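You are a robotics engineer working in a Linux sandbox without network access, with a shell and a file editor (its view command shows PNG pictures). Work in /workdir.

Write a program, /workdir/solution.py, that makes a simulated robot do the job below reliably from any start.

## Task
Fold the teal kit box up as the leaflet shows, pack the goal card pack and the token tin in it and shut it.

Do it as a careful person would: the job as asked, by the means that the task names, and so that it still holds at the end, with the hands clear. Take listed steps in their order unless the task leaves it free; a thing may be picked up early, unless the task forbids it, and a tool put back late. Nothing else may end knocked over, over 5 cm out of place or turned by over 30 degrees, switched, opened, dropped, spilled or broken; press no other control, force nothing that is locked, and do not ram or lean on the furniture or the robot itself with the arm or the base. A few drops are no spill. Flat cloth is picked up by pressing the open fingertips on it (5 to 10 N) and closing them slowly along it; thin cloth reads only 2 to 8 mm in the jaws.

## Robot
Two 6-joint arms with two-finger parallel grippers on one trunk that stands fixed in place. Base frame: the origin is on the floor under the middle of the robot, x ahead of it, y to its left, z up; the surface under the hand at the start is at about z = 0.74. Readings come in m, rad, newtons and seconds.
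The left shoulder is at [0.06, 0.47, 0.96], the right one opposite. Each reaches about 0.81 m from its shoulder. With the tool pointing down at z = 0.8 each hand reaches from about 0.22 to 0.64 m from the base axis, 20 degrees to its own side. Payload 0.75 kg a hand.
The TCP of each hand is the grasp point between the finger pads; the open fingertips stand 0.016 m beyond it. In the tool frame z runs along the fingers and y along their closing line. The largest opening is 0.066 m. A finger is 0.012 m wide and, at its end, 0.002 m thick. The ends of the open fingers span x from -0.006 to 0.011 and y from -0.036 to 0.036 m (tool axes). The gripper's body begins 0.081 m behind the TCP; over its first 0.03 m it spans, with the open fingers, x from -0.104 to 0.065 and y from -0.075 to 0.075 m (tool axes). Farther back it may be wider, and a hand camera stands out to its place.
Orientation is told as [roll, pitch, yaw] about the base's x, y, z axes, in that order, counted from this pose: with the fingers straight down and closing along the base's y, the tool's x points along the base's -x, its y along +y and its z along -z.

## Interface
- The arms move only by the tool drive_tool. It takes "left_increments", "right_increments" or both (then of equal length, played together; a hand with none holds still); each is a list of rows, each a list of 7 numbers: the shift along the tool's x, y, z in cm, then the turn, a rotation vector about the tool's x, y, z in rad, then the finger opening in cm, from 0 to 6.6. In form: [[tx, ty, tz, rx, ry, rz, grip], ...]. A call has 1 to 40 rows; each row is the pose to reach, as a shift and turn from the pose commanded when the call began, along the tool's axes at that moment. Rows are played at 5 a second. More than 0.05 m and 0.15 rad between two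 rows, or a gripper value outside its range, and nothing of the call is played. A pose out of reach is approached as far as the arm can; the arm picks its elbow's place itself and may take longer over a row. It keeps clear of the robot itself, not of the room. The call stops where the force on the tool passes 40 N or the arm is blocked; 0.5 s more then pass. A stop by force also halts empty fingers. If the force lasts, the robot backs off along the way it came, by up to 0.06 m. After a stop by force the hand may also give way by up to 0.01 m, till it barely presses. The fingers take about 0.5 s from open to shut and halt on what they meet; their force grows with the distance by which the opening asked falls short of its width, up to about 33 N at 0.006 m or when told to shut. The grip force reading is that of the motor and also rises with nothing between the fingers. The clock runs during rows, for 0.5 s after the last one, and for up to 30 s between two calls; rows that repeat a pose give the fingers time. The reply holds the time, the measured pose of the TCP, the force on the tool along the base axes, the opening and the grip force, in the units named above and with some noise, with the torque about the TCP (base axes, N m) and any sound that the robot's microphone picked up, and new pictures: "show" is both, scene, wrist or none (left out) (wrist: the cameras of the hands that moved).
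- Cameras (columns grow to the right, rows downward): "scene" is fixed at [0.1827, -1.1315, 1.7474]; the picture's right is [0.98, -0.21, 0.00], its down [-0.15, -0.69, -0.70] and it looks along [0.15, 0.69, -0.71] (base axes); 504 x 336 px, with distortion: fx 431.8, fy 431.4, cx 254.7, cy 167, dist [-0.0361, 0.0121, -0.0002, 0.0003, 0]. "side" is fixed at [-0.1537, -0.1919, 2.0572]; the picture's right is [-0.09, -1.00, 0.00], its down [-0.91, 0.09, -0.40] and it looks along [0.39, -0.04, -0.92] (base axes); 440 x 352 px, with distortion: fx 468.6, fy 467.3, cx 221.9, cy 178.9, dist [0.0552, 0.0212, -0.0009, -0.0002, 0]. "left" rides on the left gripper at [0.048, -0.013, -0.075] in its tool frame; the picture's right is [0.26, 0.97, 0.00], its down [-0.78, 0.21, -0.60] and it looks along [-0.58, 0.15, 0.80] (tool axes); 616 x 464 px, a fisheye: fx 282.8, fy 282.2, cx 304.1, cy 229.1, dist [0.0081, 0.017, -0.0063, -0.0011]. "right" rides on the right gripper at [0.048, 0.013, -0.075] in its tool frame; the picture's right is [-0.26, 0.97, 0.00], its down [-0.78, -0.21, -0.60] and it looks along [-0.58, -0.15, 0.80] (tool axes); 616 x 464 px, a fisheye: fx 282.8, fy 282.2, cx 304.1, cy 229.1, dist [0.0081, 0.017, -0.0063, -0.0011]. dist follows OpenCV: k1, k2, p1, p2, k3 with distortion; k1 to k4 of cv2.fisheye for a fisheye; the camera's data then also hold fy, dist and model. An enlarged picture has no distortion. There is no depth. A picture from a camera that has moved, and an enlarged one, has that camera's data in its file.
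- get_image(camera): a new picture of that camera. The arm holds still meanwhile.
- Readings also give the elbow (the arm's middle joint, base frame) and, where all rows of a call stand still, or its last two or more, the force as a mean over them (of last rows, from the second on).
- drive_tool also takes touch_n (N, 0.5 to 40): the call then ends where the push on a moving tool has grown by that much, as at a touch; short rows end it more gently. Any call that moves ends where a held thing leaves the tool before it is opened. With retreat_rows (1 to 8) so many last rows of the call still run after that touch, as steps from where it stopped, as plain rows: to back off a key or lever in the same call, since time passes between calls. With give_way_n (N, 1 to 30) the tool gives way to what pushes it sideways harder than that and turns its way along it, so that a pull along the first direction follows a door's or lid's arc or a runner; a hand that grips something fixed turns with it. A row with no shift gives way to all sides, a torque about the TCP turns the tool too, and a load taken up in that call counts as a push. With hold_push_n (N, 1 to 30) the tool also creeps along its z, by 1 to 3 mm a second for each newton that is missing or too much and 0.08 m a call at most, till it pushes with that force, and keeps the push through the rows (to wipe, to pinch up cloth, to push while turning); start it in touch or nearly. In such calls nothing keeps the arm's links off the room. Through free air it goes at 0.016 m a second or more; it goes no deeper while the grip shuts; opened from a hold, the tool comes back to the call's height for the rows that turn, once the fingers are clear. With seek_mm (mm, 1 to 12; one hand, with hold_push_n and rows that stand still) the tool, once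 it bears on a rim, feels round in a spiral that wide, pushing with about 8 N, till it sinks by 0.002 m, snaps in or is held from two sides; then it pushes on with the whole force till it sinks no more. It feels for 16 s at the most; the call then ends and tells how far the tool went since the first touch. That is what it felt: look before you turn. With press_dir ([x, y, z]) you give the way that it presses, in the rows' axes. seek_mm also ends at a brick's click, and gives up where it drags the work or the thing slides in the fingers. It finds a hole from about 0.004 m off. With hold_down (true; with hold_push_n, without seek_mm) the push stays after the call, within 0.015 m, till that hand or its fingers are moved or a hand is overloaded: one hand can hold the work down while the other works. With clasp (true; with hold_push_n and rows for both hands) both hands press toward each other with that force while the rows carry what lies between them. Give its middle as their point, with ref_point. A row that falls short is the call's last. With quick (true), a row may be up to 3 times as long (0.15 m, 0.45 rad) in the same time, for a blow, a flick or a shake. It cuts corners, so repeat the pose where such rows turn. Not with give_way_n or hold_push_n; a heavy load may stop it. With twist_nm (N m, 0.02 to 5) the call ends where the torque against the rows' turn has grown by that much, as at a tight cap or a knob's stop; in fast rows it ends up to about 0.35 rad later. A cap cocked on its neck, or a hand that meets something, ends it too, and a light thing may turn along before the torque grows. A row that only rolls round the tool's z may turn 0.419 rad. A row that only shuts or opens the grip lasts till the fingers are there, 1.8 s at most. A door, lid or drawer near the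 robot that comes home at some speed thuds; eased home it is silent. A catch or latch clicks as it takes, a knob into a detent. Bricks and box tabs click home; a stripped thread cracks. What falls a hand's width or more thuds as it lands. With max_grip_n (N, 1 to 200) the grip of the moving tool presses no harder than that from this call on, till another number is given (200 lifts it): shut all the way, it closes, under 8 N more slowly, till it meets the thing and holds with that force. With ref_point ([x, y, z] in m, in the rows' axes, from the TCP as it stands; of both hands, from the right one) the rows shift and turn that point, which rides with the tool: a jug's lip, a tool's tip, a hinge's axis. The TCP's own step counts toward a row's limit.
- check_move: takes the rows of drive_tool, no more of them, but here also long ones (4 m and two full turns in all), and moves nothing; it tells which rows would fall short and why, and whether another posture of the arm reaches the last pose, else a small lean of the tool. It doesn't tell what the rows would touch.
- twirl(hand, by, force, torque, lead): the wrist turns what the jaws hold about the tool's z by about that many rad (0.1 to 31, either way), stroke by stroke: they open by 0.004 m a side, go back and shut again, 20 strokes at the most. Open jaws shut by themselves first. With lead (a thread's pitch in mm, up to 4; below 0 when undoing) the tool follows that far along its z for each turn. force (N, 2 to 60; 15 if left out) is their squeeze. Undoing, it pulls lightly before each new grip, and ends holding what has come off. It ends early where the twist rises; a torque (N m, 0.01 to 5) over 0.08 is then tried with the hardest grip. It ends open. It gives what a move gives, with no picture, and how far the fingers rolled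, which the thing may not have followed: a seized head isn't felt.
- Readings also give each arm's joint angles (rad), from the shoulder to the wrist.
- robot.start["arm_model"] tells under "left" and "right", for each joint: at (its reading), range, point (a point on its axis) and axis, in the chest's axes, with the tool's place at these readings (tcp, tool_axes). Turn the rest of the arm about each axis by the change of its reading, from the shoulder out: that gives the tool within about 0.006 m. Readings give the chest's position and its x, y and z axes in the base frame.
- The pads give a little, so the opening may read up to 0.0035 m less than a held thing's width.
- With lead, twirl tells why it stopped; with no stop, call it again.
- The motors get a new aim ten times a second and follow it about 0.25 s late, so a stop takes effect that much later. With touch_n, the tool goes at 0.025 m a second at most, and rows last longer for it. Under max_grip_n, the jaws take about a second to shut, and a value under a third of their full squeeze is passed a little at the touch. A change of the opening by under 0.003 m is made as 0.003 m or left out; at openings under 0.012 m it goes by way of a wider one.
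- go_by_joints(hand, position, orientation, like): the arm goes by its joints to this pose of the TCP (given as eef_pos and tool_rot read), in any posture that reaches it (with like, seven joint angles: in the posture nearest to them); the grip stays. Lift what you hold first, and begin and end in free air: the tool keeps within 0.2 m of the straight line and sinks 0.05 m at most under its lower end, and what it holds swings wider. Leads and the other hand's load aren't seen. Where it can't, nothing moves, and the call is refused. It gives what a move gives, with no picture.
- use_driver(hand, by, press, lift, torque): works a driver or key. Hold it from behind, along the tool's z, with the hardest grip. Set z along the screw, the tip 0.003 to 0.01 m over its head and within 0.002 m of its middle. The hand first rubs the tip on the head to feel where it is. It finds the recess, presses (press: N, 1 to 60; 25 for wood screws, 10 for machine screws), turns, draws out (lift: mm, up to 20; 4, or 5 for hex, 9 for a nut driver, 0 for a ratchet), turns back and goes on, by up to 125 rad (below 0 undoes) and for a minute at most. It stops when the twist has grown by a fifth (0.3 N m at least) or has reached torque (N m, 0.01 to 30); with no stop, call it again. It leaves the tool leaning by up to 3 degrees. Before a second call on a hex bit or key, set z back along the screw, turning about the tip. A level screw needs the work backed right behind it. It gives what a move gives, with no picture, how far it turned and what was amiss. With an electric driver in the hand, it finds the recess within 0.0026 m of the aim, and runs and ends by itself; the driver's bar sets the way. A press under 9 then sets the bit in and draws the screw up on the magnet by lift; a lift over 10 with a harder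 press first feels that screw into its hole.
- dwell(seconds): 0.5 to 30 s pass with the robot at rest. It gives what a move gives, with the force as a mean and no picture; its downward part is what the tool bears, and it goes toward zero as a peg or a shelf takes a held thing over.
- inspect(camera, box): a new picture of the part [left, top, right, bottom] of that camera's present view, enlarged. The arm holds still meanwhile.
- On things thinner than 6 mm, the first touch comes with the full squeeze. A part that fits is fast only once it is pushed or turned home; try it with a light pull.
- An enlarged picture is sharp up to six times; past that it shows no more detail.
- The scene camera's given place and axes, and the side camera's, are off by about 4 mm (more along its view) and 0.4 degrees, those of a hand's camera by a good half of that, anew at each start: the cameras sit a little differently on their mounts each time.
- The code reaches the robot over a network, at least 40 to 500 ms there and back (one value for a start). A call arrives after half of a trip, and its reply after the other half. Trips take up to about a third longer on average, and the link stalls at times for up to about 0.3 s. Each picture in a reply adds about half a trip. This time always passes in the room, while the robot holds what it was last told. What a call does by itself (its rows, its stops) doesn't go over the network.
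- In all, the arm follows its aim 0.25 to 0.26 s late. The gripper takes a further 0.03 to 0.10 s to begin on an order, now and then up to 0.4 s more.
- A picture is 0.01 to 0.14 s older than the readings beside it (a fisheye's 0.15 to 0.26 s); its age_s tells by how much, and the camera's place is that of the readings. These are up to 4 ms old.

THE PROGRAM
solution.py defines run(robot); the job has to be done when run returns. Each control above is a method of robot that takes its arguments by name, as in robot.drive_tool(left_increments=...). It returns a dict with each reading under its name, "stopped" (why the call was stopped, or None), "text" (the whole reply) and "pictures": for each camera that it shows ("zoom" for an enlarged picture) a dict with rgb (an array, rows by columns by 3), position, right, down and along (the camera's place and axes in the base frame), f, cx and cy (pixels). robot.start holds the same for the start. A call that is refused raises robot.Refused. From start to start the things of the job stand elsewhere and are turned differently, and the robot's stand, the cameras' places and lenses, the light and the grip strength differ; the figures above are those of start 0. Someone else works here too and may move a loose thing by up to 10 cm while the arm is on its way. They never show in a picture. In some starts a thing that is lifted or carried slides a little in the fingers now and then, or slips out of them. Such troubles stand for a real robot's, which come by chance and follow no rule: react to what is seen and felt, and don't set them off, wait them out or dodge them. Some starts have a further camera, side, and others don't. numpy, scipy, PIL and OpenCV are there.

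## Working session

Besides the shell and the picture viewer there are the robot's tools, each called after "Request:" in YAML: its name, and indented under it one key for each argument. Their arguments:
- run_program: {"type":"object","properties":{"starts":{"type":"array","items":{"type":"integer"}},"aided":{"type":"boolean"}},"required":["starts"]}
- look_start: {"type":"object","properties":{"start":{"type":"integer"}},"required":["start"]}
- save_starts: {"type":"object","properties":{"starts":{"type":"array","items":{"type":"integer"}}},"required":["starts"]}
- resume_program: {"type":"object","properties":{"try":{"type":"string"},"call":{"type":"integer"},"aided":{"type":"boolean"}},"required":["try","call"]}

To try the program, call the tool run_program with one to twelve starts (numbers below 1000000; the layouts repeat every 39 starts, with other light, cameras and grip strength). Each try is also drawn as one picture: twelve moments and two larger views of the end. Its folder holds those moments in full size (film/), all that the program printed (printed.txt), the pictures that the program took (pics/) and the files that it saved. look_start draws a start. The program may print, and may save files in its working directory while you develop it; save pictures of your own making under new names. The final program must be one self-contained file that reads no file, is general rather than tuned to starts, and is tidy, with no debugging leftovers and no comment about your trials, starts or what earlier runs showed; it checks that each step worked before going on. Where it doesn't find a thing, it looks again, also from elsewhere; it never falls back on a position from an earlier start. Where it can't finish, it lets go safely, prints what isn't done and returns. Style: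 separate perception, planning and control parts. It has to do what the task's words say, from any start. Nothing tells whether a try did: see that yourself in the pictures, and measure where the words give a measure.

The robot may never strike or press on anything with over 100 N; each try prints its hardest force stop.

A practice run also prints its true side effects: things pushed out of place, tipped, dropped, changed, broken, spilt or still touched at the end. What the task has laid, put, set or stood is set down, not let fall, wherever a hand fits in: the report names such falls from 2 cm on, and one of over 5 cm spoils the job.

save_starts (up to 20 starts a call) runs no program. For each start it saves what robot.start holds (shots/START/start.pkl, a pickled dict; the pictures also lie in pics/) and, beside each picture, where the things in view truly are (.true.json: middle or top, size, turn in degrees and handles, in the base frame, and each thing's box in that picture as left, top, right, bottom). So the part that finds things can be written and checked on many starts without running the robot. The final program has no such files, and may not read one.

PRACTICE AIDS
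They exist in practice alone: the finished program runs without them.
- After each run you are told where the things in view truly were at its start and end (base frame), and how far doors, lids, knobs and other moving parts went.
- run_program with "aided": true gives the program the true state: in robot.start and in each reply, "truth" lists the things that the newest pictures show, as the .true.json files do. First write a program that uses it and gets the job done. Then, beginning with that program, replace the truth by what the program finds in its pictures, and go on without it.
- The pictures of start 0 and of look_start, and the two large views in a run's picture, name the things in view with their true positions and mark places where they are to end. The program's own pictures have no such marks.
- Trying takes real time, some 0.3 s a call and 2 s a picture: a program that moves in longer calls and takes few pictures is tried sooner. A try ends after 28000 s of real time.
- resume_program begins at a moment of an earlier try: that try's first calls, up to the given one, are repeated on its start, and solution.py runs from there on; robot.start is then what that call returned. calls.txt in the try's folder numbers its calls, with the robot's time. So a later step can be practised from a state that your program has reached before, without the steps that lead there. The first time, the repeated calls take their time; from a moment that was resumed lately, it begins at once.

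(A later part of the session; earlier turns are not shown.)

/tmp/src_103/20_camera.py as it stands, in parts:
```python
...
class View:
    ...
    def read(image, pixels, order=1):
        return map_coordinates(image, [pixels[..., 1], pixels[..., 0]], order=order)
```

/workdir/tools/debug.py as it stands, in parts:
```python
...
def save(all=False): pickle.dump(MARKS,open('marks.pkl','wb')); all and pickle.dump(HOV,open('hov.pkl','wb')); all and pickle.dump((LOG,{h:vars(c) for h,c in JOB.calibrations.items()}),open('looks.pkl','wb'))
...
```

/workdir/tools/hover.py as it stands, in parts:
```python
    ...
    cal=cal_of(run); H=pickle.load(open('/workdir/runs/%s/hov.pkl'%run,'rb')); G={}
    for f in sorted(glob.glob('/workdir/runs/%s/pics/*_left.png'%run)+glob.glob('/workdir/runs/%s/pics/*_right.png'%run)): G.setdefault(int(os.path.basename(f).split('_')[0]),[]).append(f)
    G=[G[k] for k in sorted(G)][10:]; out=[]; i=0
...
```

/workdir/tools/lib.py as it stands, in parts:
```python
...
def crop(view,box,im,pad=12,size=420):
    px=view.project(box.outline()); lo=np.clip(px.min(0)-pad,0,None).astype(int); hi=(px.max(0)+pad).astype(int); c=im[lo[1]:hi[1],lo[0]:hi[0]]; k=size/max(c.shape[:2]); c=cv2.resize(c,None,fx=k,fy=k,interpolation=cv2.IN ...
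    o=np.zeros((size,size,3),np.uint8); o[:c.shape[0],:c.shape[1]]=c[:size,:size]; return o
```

View /workdir/runs/115_start34/film.png

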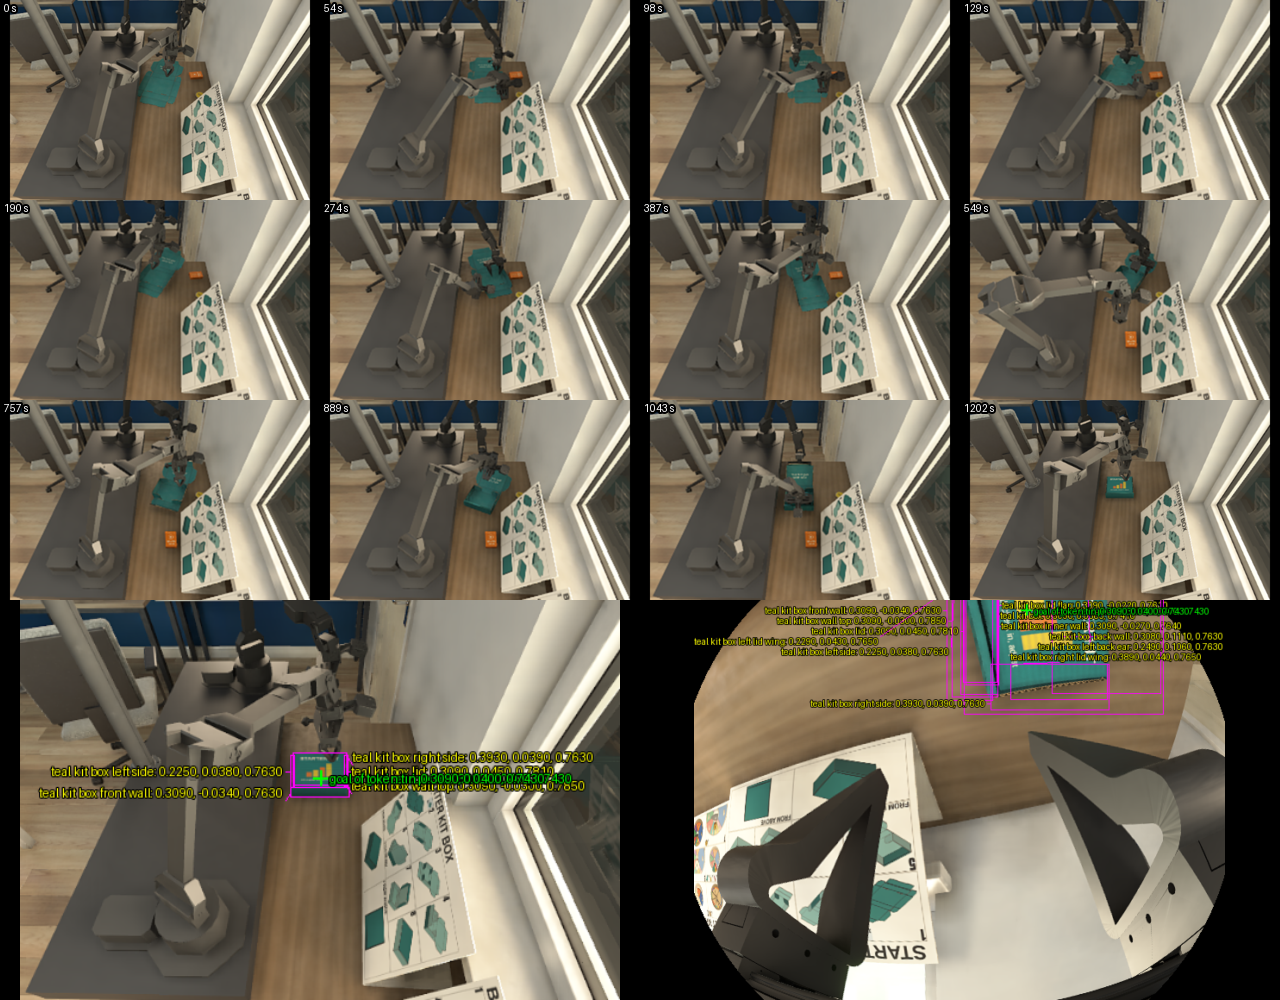

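```bash
cd /workdir && python3 - <<'E'
from PIL import Image,ImageDraw
import glob,numpy as np,cv2
S=[30,31,32,33,34,35,36,37,38,1016]
sheet=Image.new('RGB',(5*300,4*250),'white')
for k,s in enumerate(S):
    fs=sorted(glob.glob('runs/115_start%d/pics/*.png'%s),key=lambda f:int(f.split('/')[-1].split('_')[0]))
    last=[f for f in fs[-4:] if 'left' in f][0]
    packed=[f for f in fs[-10:-6] if 'left' in f][0]
    for j,f in enumerate((packed,last)):
        im=np.array(Image.open(f).convert('RGB')); h=cv2.cvtColor(im,cv2.COLOR_RGB2HSV)
        m=((h[...,0]>78)&(h[...,0]<98)&(h[...,1]>110)&(h[...,2]>40)).astype('uint8')
        n,l,st,c=cv2.connectedComponentsWithStats(cv2.morphologyEx(m,cv2.MORPH_CLOSE,np.ones((9,9)))); i=1+st[1:,4].argmax(); x,y,w,hh=st[i,:4]
        cx,cy,r=x+w/2,y+hh/2,max(w/1.2,hh)/2+22
        t=Image.fromarray(im).crop((int(cx-1.2*r),int(cy-r),int(cx+1.2*r),int(cy+r))).resize((300,250),Image.LANCZOS); ImageDraw.Draw(t).text((4,4),str(s),fill='red')
        sheet.paste(t,((k%5)*300,(k//5*2+j)*250))
sheet.save('view/a.png')
E
```

```text
(no output)
```

View /workdir/view/a.png

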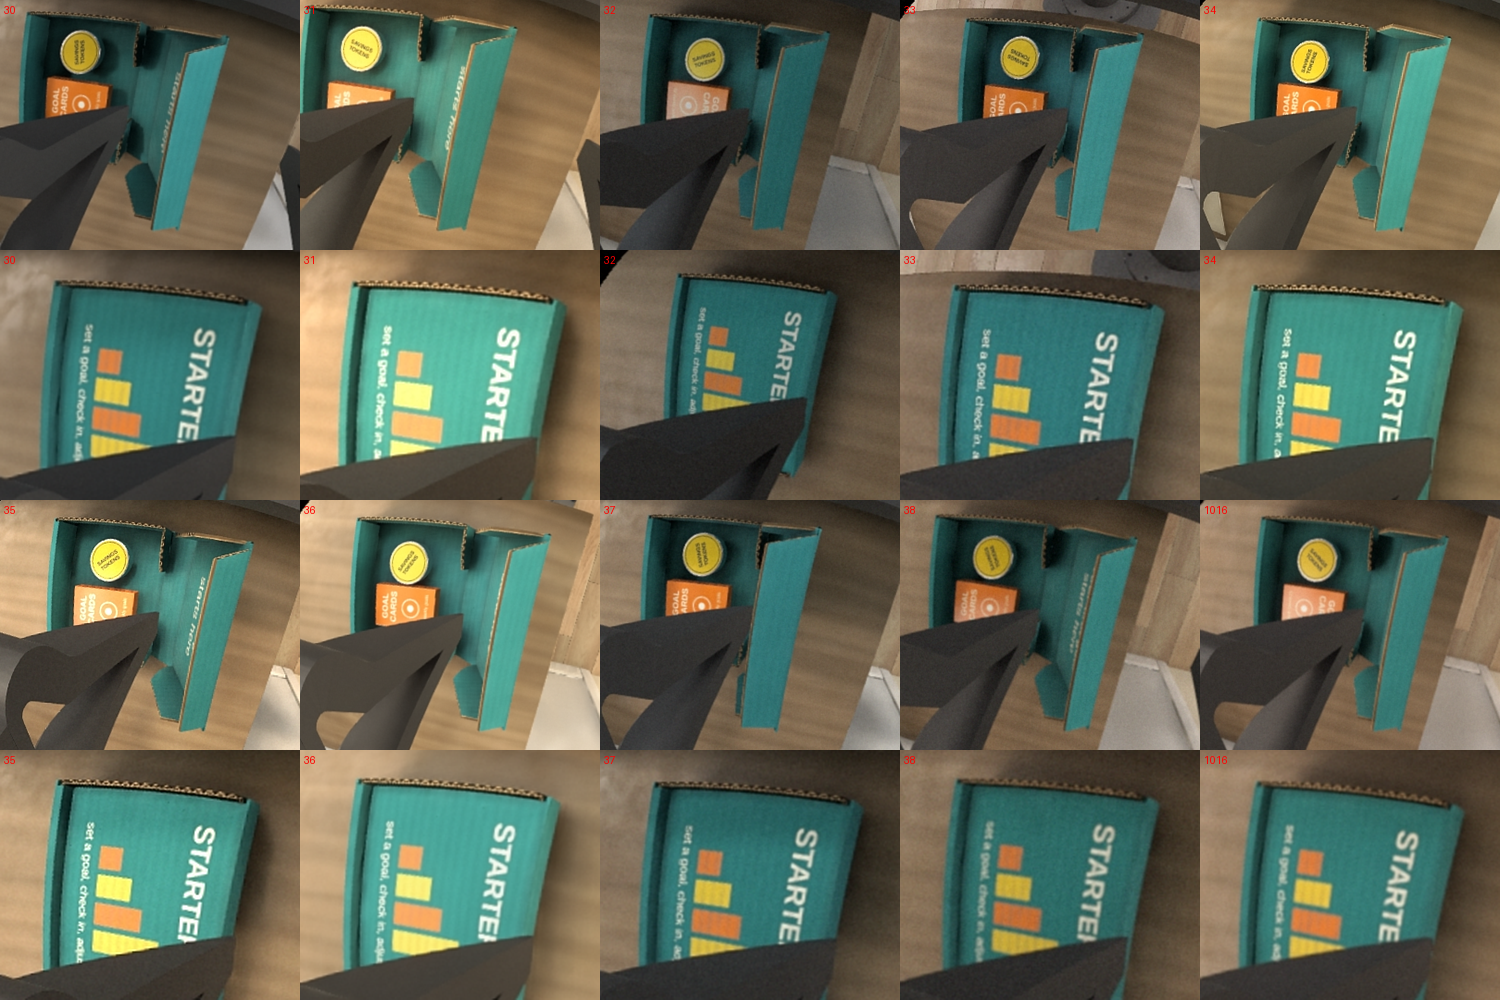

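```bash
cd /workdir && for p in "34 52 63" "37 52 63" "37 114 129" "37 368 381"; do set -- $p; echo "== $1"; sed -n "$2,$3p" runs/115_start$1/calls.txt | awk '{printf "%s:%s ",$1,$2}'; echo; done; echo; grep -n "fold_side\|swing\|overfold\|reach_under\|crease_lid\|slide" runs/102_start87/trace.txt | sed -n 1,45p | cut -c1-150
```

```text
== 34
52:165.6 53:166.9 54:168.1 55:169.3 56:170.6 57:171.8 58:173.1 59:173.9 60:174.8 61:175.4 62:176.6 63:178.2 
== 37
52:167.0 53:171.3 54:172.7 55:174.0 56:175.3 57:176.7 58:178.0 59:179.4 60:180.3 61:181.4 62:182.7 63:185.0 
== 37
114:327.7 115:332.6 116:336.4 117:340.8 118:342.1 119:343.6 120:344.9 121:346.2 122:347.4 123:348.7 124:350.0 125:351.9 126:353.2 127:354.6 128:355.8 129:358.3 
== 37
368:1024.5 369:1028.4 370:1030.6 371:1037.2 372:1041.7 373:1048.6 374:1049.7 375:1051.0 376:1052.4 377:1053.9 378:1055.4 379:1056.7 380:1057.9 381:1059.7 

52:55 213.2 slide l(72 93 2)e(-1 1 -1)f(0 0 -17)w0 F(0 -1 21)g25 r(72 -93 2)e(-1 0 1)f(0 0 -17)w0 F(-6 -2 20)g25
53:56 215.9 slide l(145 25 2)e(1 1 -1)f(4 -4 -17)w0 F(-9 7 17)g25 r(92 -153 2)e(7 -18 2)f(2 -5 -17)w0 F(5 9 12)g25
54:57 217.0 slide l(145 25 2)e(1 1 -1)f(4 -4 -17)w0 F(-8 7 18)g25 r(92 -153 2)e(8 -18 2)f(2 -4 -17)w0 F(2 6 11)g25
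55:58 218.1 slide l(145 25 2)e(1 1 -1)f(4 -4 -17)w0 F(-7 6 20)g25 r(92 -153 2)e(8 -19 2)f(3 -3 -17)w0 F(-3 2 11)g25
56:59 219.2 slide l(145 25 2)e(2 1 -1)f(3 -4 -17)w0 F(-3 5 21)g25 r(92 -153 2)e(8 -18 2)f(4 -1 -17)w0 F(-5 -1 11)g24
57:60 222.2 slide l(145 25 77)e(1 0 1)f(0 0 0)w0 F(1 0 -5)g25 r(92 -153 77)e(1 1 1)f(0 0 0)w0 F(0 1 -4)g26
60:63 233.0 crease_lid l(30 305 110)e(-1 -2 1)f(0 0 0)w65 F(2 1 3)g0 r(-55 68 82)e(2 0 0)f(0 0 0)w0 F(1 2 3)g25
61:64 237.3 crease_lid l(30 262 -14)e(-1 -1 1)f(0 0 0)w65 F(4 2 -6)g0 r(-55 98 2)e(1 0 -1)f(0 0 -14)w0 F(0 -2 15)g25
62:66 247.7 crease_lid l(30 305 70)e(0 -1 1)f(0 0 0)w65 F(-1 -2 -5)g0
63:67 250.2 crease_lid l(30 305 150)e(1 0 2)f(0 0 0)w65 F(0 0 -4)g0 r(-55 98 92)e(0 1 3)f(0 0 0)w0 F(0 0 -5)g25
67:71 266.1 slide l(-72 93 2)e(-2 2 -1)f(0 0 -17)w0 F(-2 -1 21)g25 r(72 -93 2)e(-2 0 1)f(0 0 -17)w0 F(0 2 23)g23
68:72 269.2 slide l(-24 198 2)e(4 6 -1)f(2 5 -17)w0 F(-9 -6 19)g25 r(-4 -36 2)e(-10 3 0)f(-5 3 -17)w0 F(1 -11 21)g22
69:73 270.3 slide l(-24 198 2)e(4 7 -1)f(1 4 -17)w0 F(-8 -4 20)g25 r(-4 -36 2)e(-11 3 0)f(-3 4 -17)w0 F(-4 -15 21)g22
70:74 271.4 slide l(-24 198 2)e(4 7 -1)f(1 3 -17)w0 F(-6 -1 21)g26 r(-4 -36 2)e(-10 3 0)f(-2 5 -17)w0 F(-5 -15 24)g23
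71:75 272.5 slide l(-24 198 2)e(4 7 -1)f(0 1 -17)w0 F(-2 0 18)g24 r(-4 -36 2)e(-10 3 0)f(-1 6 -17)w0 F(-6 -14 25)g23
72:76 275.4 slide l(-24 198 77)e(1 1 0)f(0 0 0)w0 F(1 0 -4)g26 r(-4 -36 77)e(-1 3 -1)f(0 0 0)w0 F(1 1 -5)g23
75:79 287.0 fold_side l(0 140 110)e(1 0 1)f(0 0 0)w0 F(-6 -1 1)g23 r(143 -94 110)e(-2 0 -2)f(0 0 0)w65 F(1 1 2)g0
76:80 291.1 reach_under l(0 154 7)e(-1 -1 0)f(0 0 -2)w0 F(2 -1 3)g22
77:81 294.6 reach_under r(122 -58 8)e(-1 -1 -1)f(0 0 0)w65 F(-2 -9 5)g0
78:82 297.4 reach_under l(0 140 75)e(0 0 0)f(0 0 0)w0 F(0 0 -6)g22
79:83 301.7 fold_side l(-29 24 2)e(-2 0 -1)f(0 0 -21)w52 F(-3 -3 23)g0
80:84 303.0 swing r(114 -58 8)e(7 0 -1)f(-1 0 3)w65 F(6 10 -11)g0 l(-29 24 2)e(-2 0 -1)f(1 0 -21)w52 F(-2 -2 27)g0
81:85 304.3 swing r(111 -58 16)e(7 -2 -7)f(-3 -1 3)w65 F(8 10 -14)g1 l(-29 24 2)e(-2 0 -1)f(2 0 -19)w52 F(1 -3 27)g0
82:86 305.2 swing r(111 -58 16)e(4 -3 -3)f(-5 -2 5)w65 F(10 9 -12)g1 l(-29 24 2)e(-2 0 -1)f(3 1 -18)w52 F(-5 -2 22)g0
83:87 306.5 swing r(106 -58 23)e(-3 -2 0)f(-7 -1 4)w65 F(11 6 -10)g1 l(-29 24 2)e(-2 1 -1)f(4 0 -18)w52 F(-5 -2 25)g1
84:88 307.8 swing r(99 -58 28)e(-16 3 11)f(-8 1 1)w65 F(9 6 -4)g0 l(-29 24 2)e(-2 1 0)f(5 -1 -10)w52 F(-5 2 22)g2
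85:89 309.9 overfold r(98 -58 52)e(-1 -1 1)f(0 0 0)w65 F(2 10 -6)g0 l(-29 24 2)e(-2 0 -1)f(0 0 -10)w52 F(-2 0 16)g2
86:90 312.4 fold_side l(-29 24 92)e(0 -1 0)f(0 0 0)w51 F(0 0 -5)g0 r(125 -58 110)e(-1 1 3)f(0 0 0)w65 F(0 2 -6)g0
89:93 326.4 fold_side l(0 140 110)e(0 0 2)f(0 0 0)w0 F(-5 0 1)g25 r(143 -94 110)e(-2 1 -1)f(0 0 0)w65 F(0 1 2)g0
90:94 330.3 reach_under r(122 -58 8)e(-1 0 -1)f(0 0 0)w65 F(-2 -9 5)g0
91:95 334.6 fold_side l(-29 24 2)e(-2 0 -1)f(0 0 -21)w52 F(4 -5 22)g0
92:96 336.1 swing r(112 -58 14)e(-1 0 0)f(0 0 0)w65 F(3 10 -6)g0 l(-29 24 2)e(-2 0 -1)f(0 0 -21)w52 F(4 -3 22)g0
93:97 337.4 swing r(107 -58 21)e(-1 0 0)f(0 0 0)w65 F(3 10 -7)g0 l(-29 24 2)e(-2 0 -1)f(0 0 -21)w52 F(3 -4 22)g0
94:98 338.7 swing r(101 -58 27)e(0 -1 -2)f(-2 0 1)w65 F(4 10 -10)g0 l(-29 24 2)e(-2 0 -1)f(1 0 -21)w52 F(-5 -3 23)g0
95:99 339.8 swing r(94 -58 30)e(-4 0 3)f(-4 0 0)w58 F(7 10 -5)g0 l(-29 24 2)e(-2 0 -1)f(2 0 -10)w52 F(-1 -1 21)g0
96:100 341.2 swing r(85 -58 32)e(1 0 2)f(-5 1 -3)w48 F(9 8 -3)g0 l(-29 24 2)e(-2 0 0)f(3 0 -10)w52 F(-8 1 18)g1
97:101 342.5 swing r(77 -58 31)e(8 -1 1)f(-5 2 -6)w45 F(9 8 -3)g0 l(-29 24 2)e(-2 0 0)f(3 -1 -10)w53 F(-5 2 22)g2
98:102 343.4 swing r(77 -58 31)e(6 -1 0)f(-6 2 -7)w45 F(10 8 -3)g0 l(-29 24 2)e(-1 0 0)f(4 -1 -10)w53 F(-5 2 22)g2
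99:103 344.8 swing r(69 -58 28)e(-2 -2 1)f(-6 2 -10)w44 F(6 -5 14)g0 l(-29 24 2)e(-2 0 -1)f(3 -1 -10)w52 F(-3 1 18)g1
100:104 345.9 swing r(66 -58 26)e(0 -2 1)f(-5 2 -12)w44 F(6 -3 16)g0 l(-29 24 2)e(-2 0 -1)f(3 -1 -10)w52 F(-4 3 17)g1
101:105 347.0 swing r(63 -58 24)e(4 -1 2)f(-4 2 -13)w44 F(7 -3 20)g0 l(-29 24 2)e(-1 0 -1)f(3 -1 -10)w52 F(-2 2 20)g1
102:106 348.1 swing r(61 -58 21)e(7 0 4)f(-3 2 -14)w44 F(6 -3 19)g0 l(-29 24 2)e(-2 0 -1)f(2 -1 -10)w52 F(-3 2 16)g1
103:107 349.0 swing r(61 -58 21)e(7 0 4)f(-3 2 -14)w44 F(6 -3 22)g0 l(-29 24 2)e(-2 0 -1)f(2 -1 -10)w52 F(-3 2 16)g1
104:108 352.3 overfold r(98 -58 52)e(1 -1 -1)f(0 0 0)w62 F(-3 -9 3)g0 l(-29 24 2)e(-2 0 -1)f(0 0 -10)w52 F(-2 -1 13)g1
105:109 354.8 fold_side l(-29 24 92)e(1 -1 0)f(0 0 0)w52 F(0 0 -6)g0 r(125 -58 110)e(-2 0 1)f(0 0 0)w62 F(0 0 -5)g0
```

```bash
cd /workdir && for s in 34 37; do ls runs/115_start$s/pics/*_left.png | sed 's/.*\///; s/_left.png//' | sort -n | tr '\n' ' '; echo; echo; done; sed -n 1,75p runs/115_start34/calls.txt | awk '{printf "%s:%s ",$1,$2}'; echo; python3 - <<'E'
import re
L=open('/workdir/runs/102_start87/trace.txt').read().split('\n')
for key in('raise_back_wall','fold_ear'):
    i=[k for k,l in enumerate(L) if key in l]; j=i[0] if key[0]=='r' else i[0]
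    print(key,[(l.split()[2],round(float(l.split()[1])-float(L[k+j-1].split()[1]),1)) for k,l in enumerate(L[j:j+14])])
E
```

```text
000 003 004 006 007 009 010 012 013 015 016 026 027 029 036 038 039 049 050 051 066 067 068 089 091 092 108 110 111 116 117 118 134 136 137 153 155 156 161 162 163 179 181 182 186 188 189 197 198 199 217 218 219 228 229 230 235 236 237 253 254 255 260 261 262 278 279 280 284 285 286 294 295 296 301 302 303 307 308 310 314 315 316 349 350 351 355 356 357 374 375 376 381 382 383 398 399 400 414 415 416 428 429 430 434 435 436 444 445 446 454 455 456 475 476 

000 003 004 006 007 009 010 012 013 015 016 026 027 029 036 038 039 049 050 051 067 068 070 090 092 093 110 112 113 118 119 121 137 138 139 144 145 146 167 168 170 174 176 177 194 195 196 201 202 203 221 222 223 235 236 237 250 251 252 257 258 259 271 272 273 287 288 289 294 295 296 303 305 306 310 311 312 317 318 319 323 324 325 358 359 360 365 366 367 384 385 387 391 392 393 407 408 409 421 422 423 439 440 441 446 447 448 455 456 457 465 466 467 474 475 476 477 486 487 488 506 508 

1:0.8 2:1.7 3:4.8 4:9.5 5:12.9 6:16.5 7:19.7 8:23.3 9:26.3 10:31.1 11:34.1 12:48.1 13:52.0 14:54.2 15:55.2 16:56.3 17:57.5 18:60.4 19:63.4 20:65.4 21:70.5 22:74.6 23:83.3 24:84.9 25:87.4 26:92.0 27:94.0 28:98.4 29:102.5 30:105.1 31:106.1 32:107.2 33:108.2 34:111.1 35:114.1 36:116.1 37:121.5 38:125.3 39:128.8 40:131.4 41:135.7 42:136.9 43:138.2 44:139.4 45:140.7 46:142.7 47:145.1 48:150.0 49:152.0 50:157.7 51:161.4 52:165.6 53:166.9 54:168.1 55:169.3 56:170.6 57:171.8 58:173.1 59:173.9 60:174.8 61:175.4 62:176.6 63:178.2 64:180.4 65:183.4 66:184.3 67:185.2 68:190.2 69:192.2 70:198.1 71:201.8 72:206.1 73:207.7 74:208.9 75:210.2 Traceback (most recent call last):
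  File "<stdin>", line 4, in <module>
IndexError: list index out of range
```

```bash
cd /workdir && python3 - <<'E'
from PIL import Image,ImageDraw
rows=[(34,'051','066','067'),(37,'051','067','068'),(37,'121','137','138'),(37,'423','439','440')]
import glob
have=lambda s,n,h:glob.glob('runs/115_start%d/pics/%s_%s.png'%(s,n,h))
s=Image.new('RGB',(4*360,4*271))
for r,(st,a,b,c) in enumerate(rows):
    for k,(n,h) in enumerate(((a,'left'),(a,'right'),(b,'left'),(b,'right'))):
        f=have(st,n,h)
        if f:
            t=Image.open(f[0]).convert('RGB').resize((360,271)); ImageDraw.Draw(t).text((4,4),'%d %s %s'%(st,n,h),fill='red'); s.paste(t,(k*360,r*271))
s.save('view/a.png')
E
awk '$1>=340 && $1<=395 {printf "%s:%s ",$1,$2}' runs/115_start37/calls.txt
```

```text
340:954.8 341:957.0 342:961.8 343:965.8 344:970.2 345:971.3 346:972.4 347:973.5 348:974.7 349:976.4 350:978.3 351:981.2 352:982.8 353:984.3 354:988.6 355:992.4 356:994.5 357:1000.0 358:1004.0 359:1008.5 360:1009.6 361:1010.8 362:1011.9 363:1013.0 364:1014.3 365:1015.5 366:1017.4 367:1020.3 368:1024.5 369:1028.4 370:1030.6 371:1037.2 372:1041.7 373:1048.6 374:1049.7 375:1051.0 376:1052.4 377:1053.9 378:1055.4 379:1056.7 380:1057.9 381:1059.7 382:1062.0 383:1065.1 384:1066.0 385:1067.0 386:1072.2 387:1074.3 388:1080.6 389:1083.4 390:1087.0 391:1094.8 392:1099.4 393:1101.5 394:1109.9 395:1113.7 
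```

View /workdir/view/a.png

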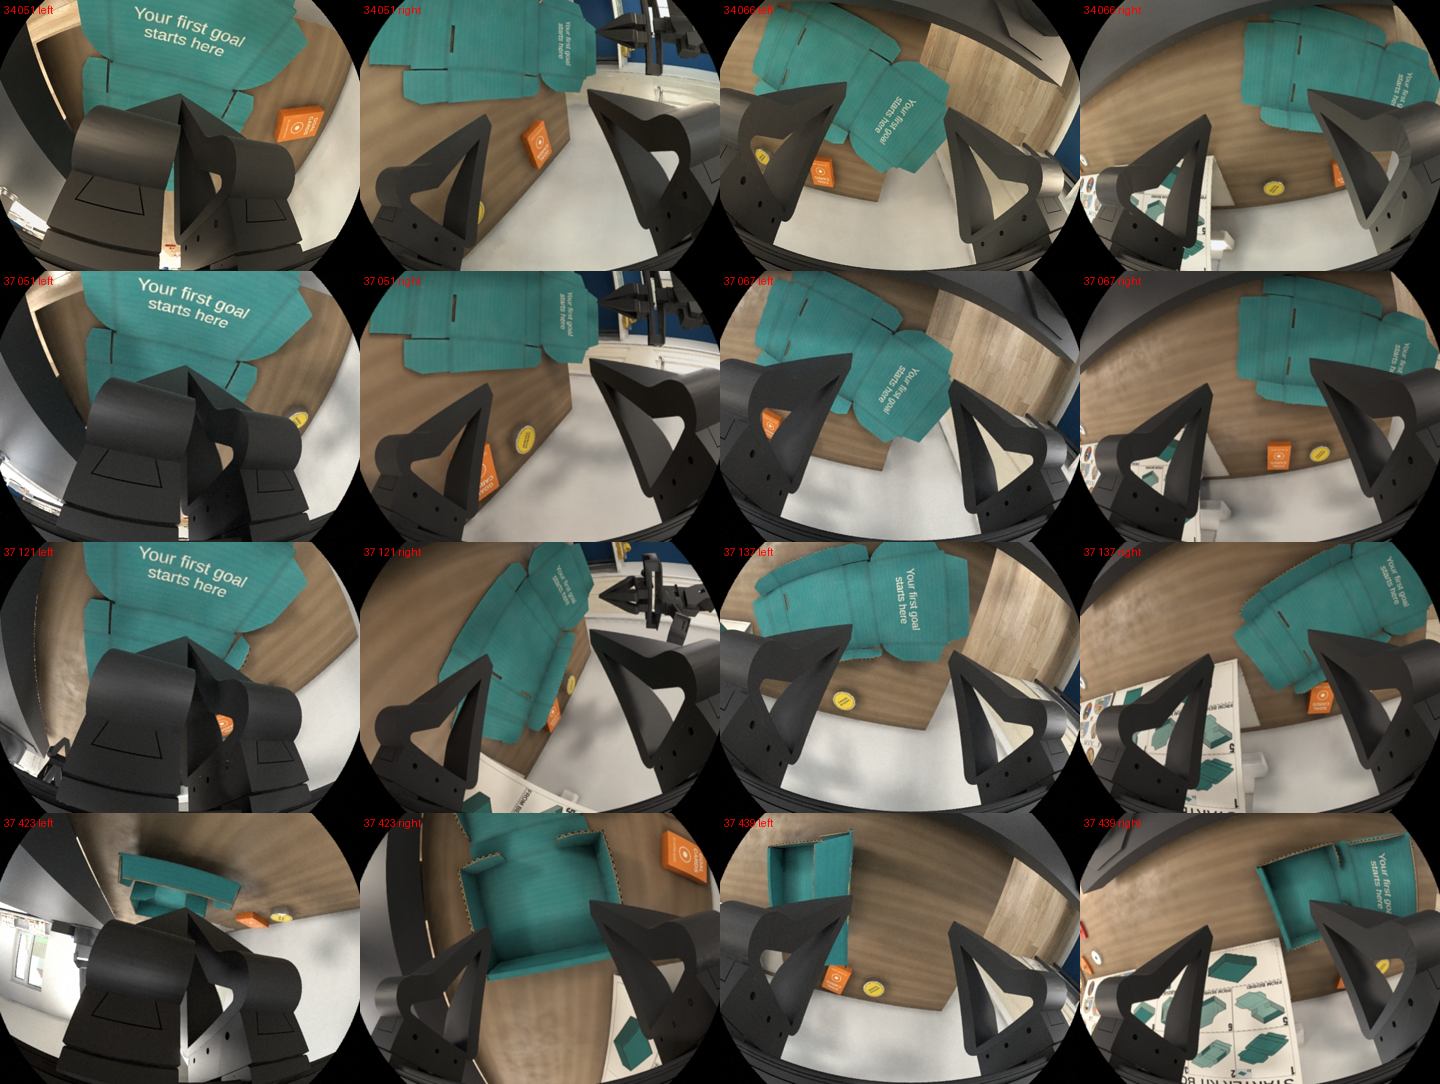

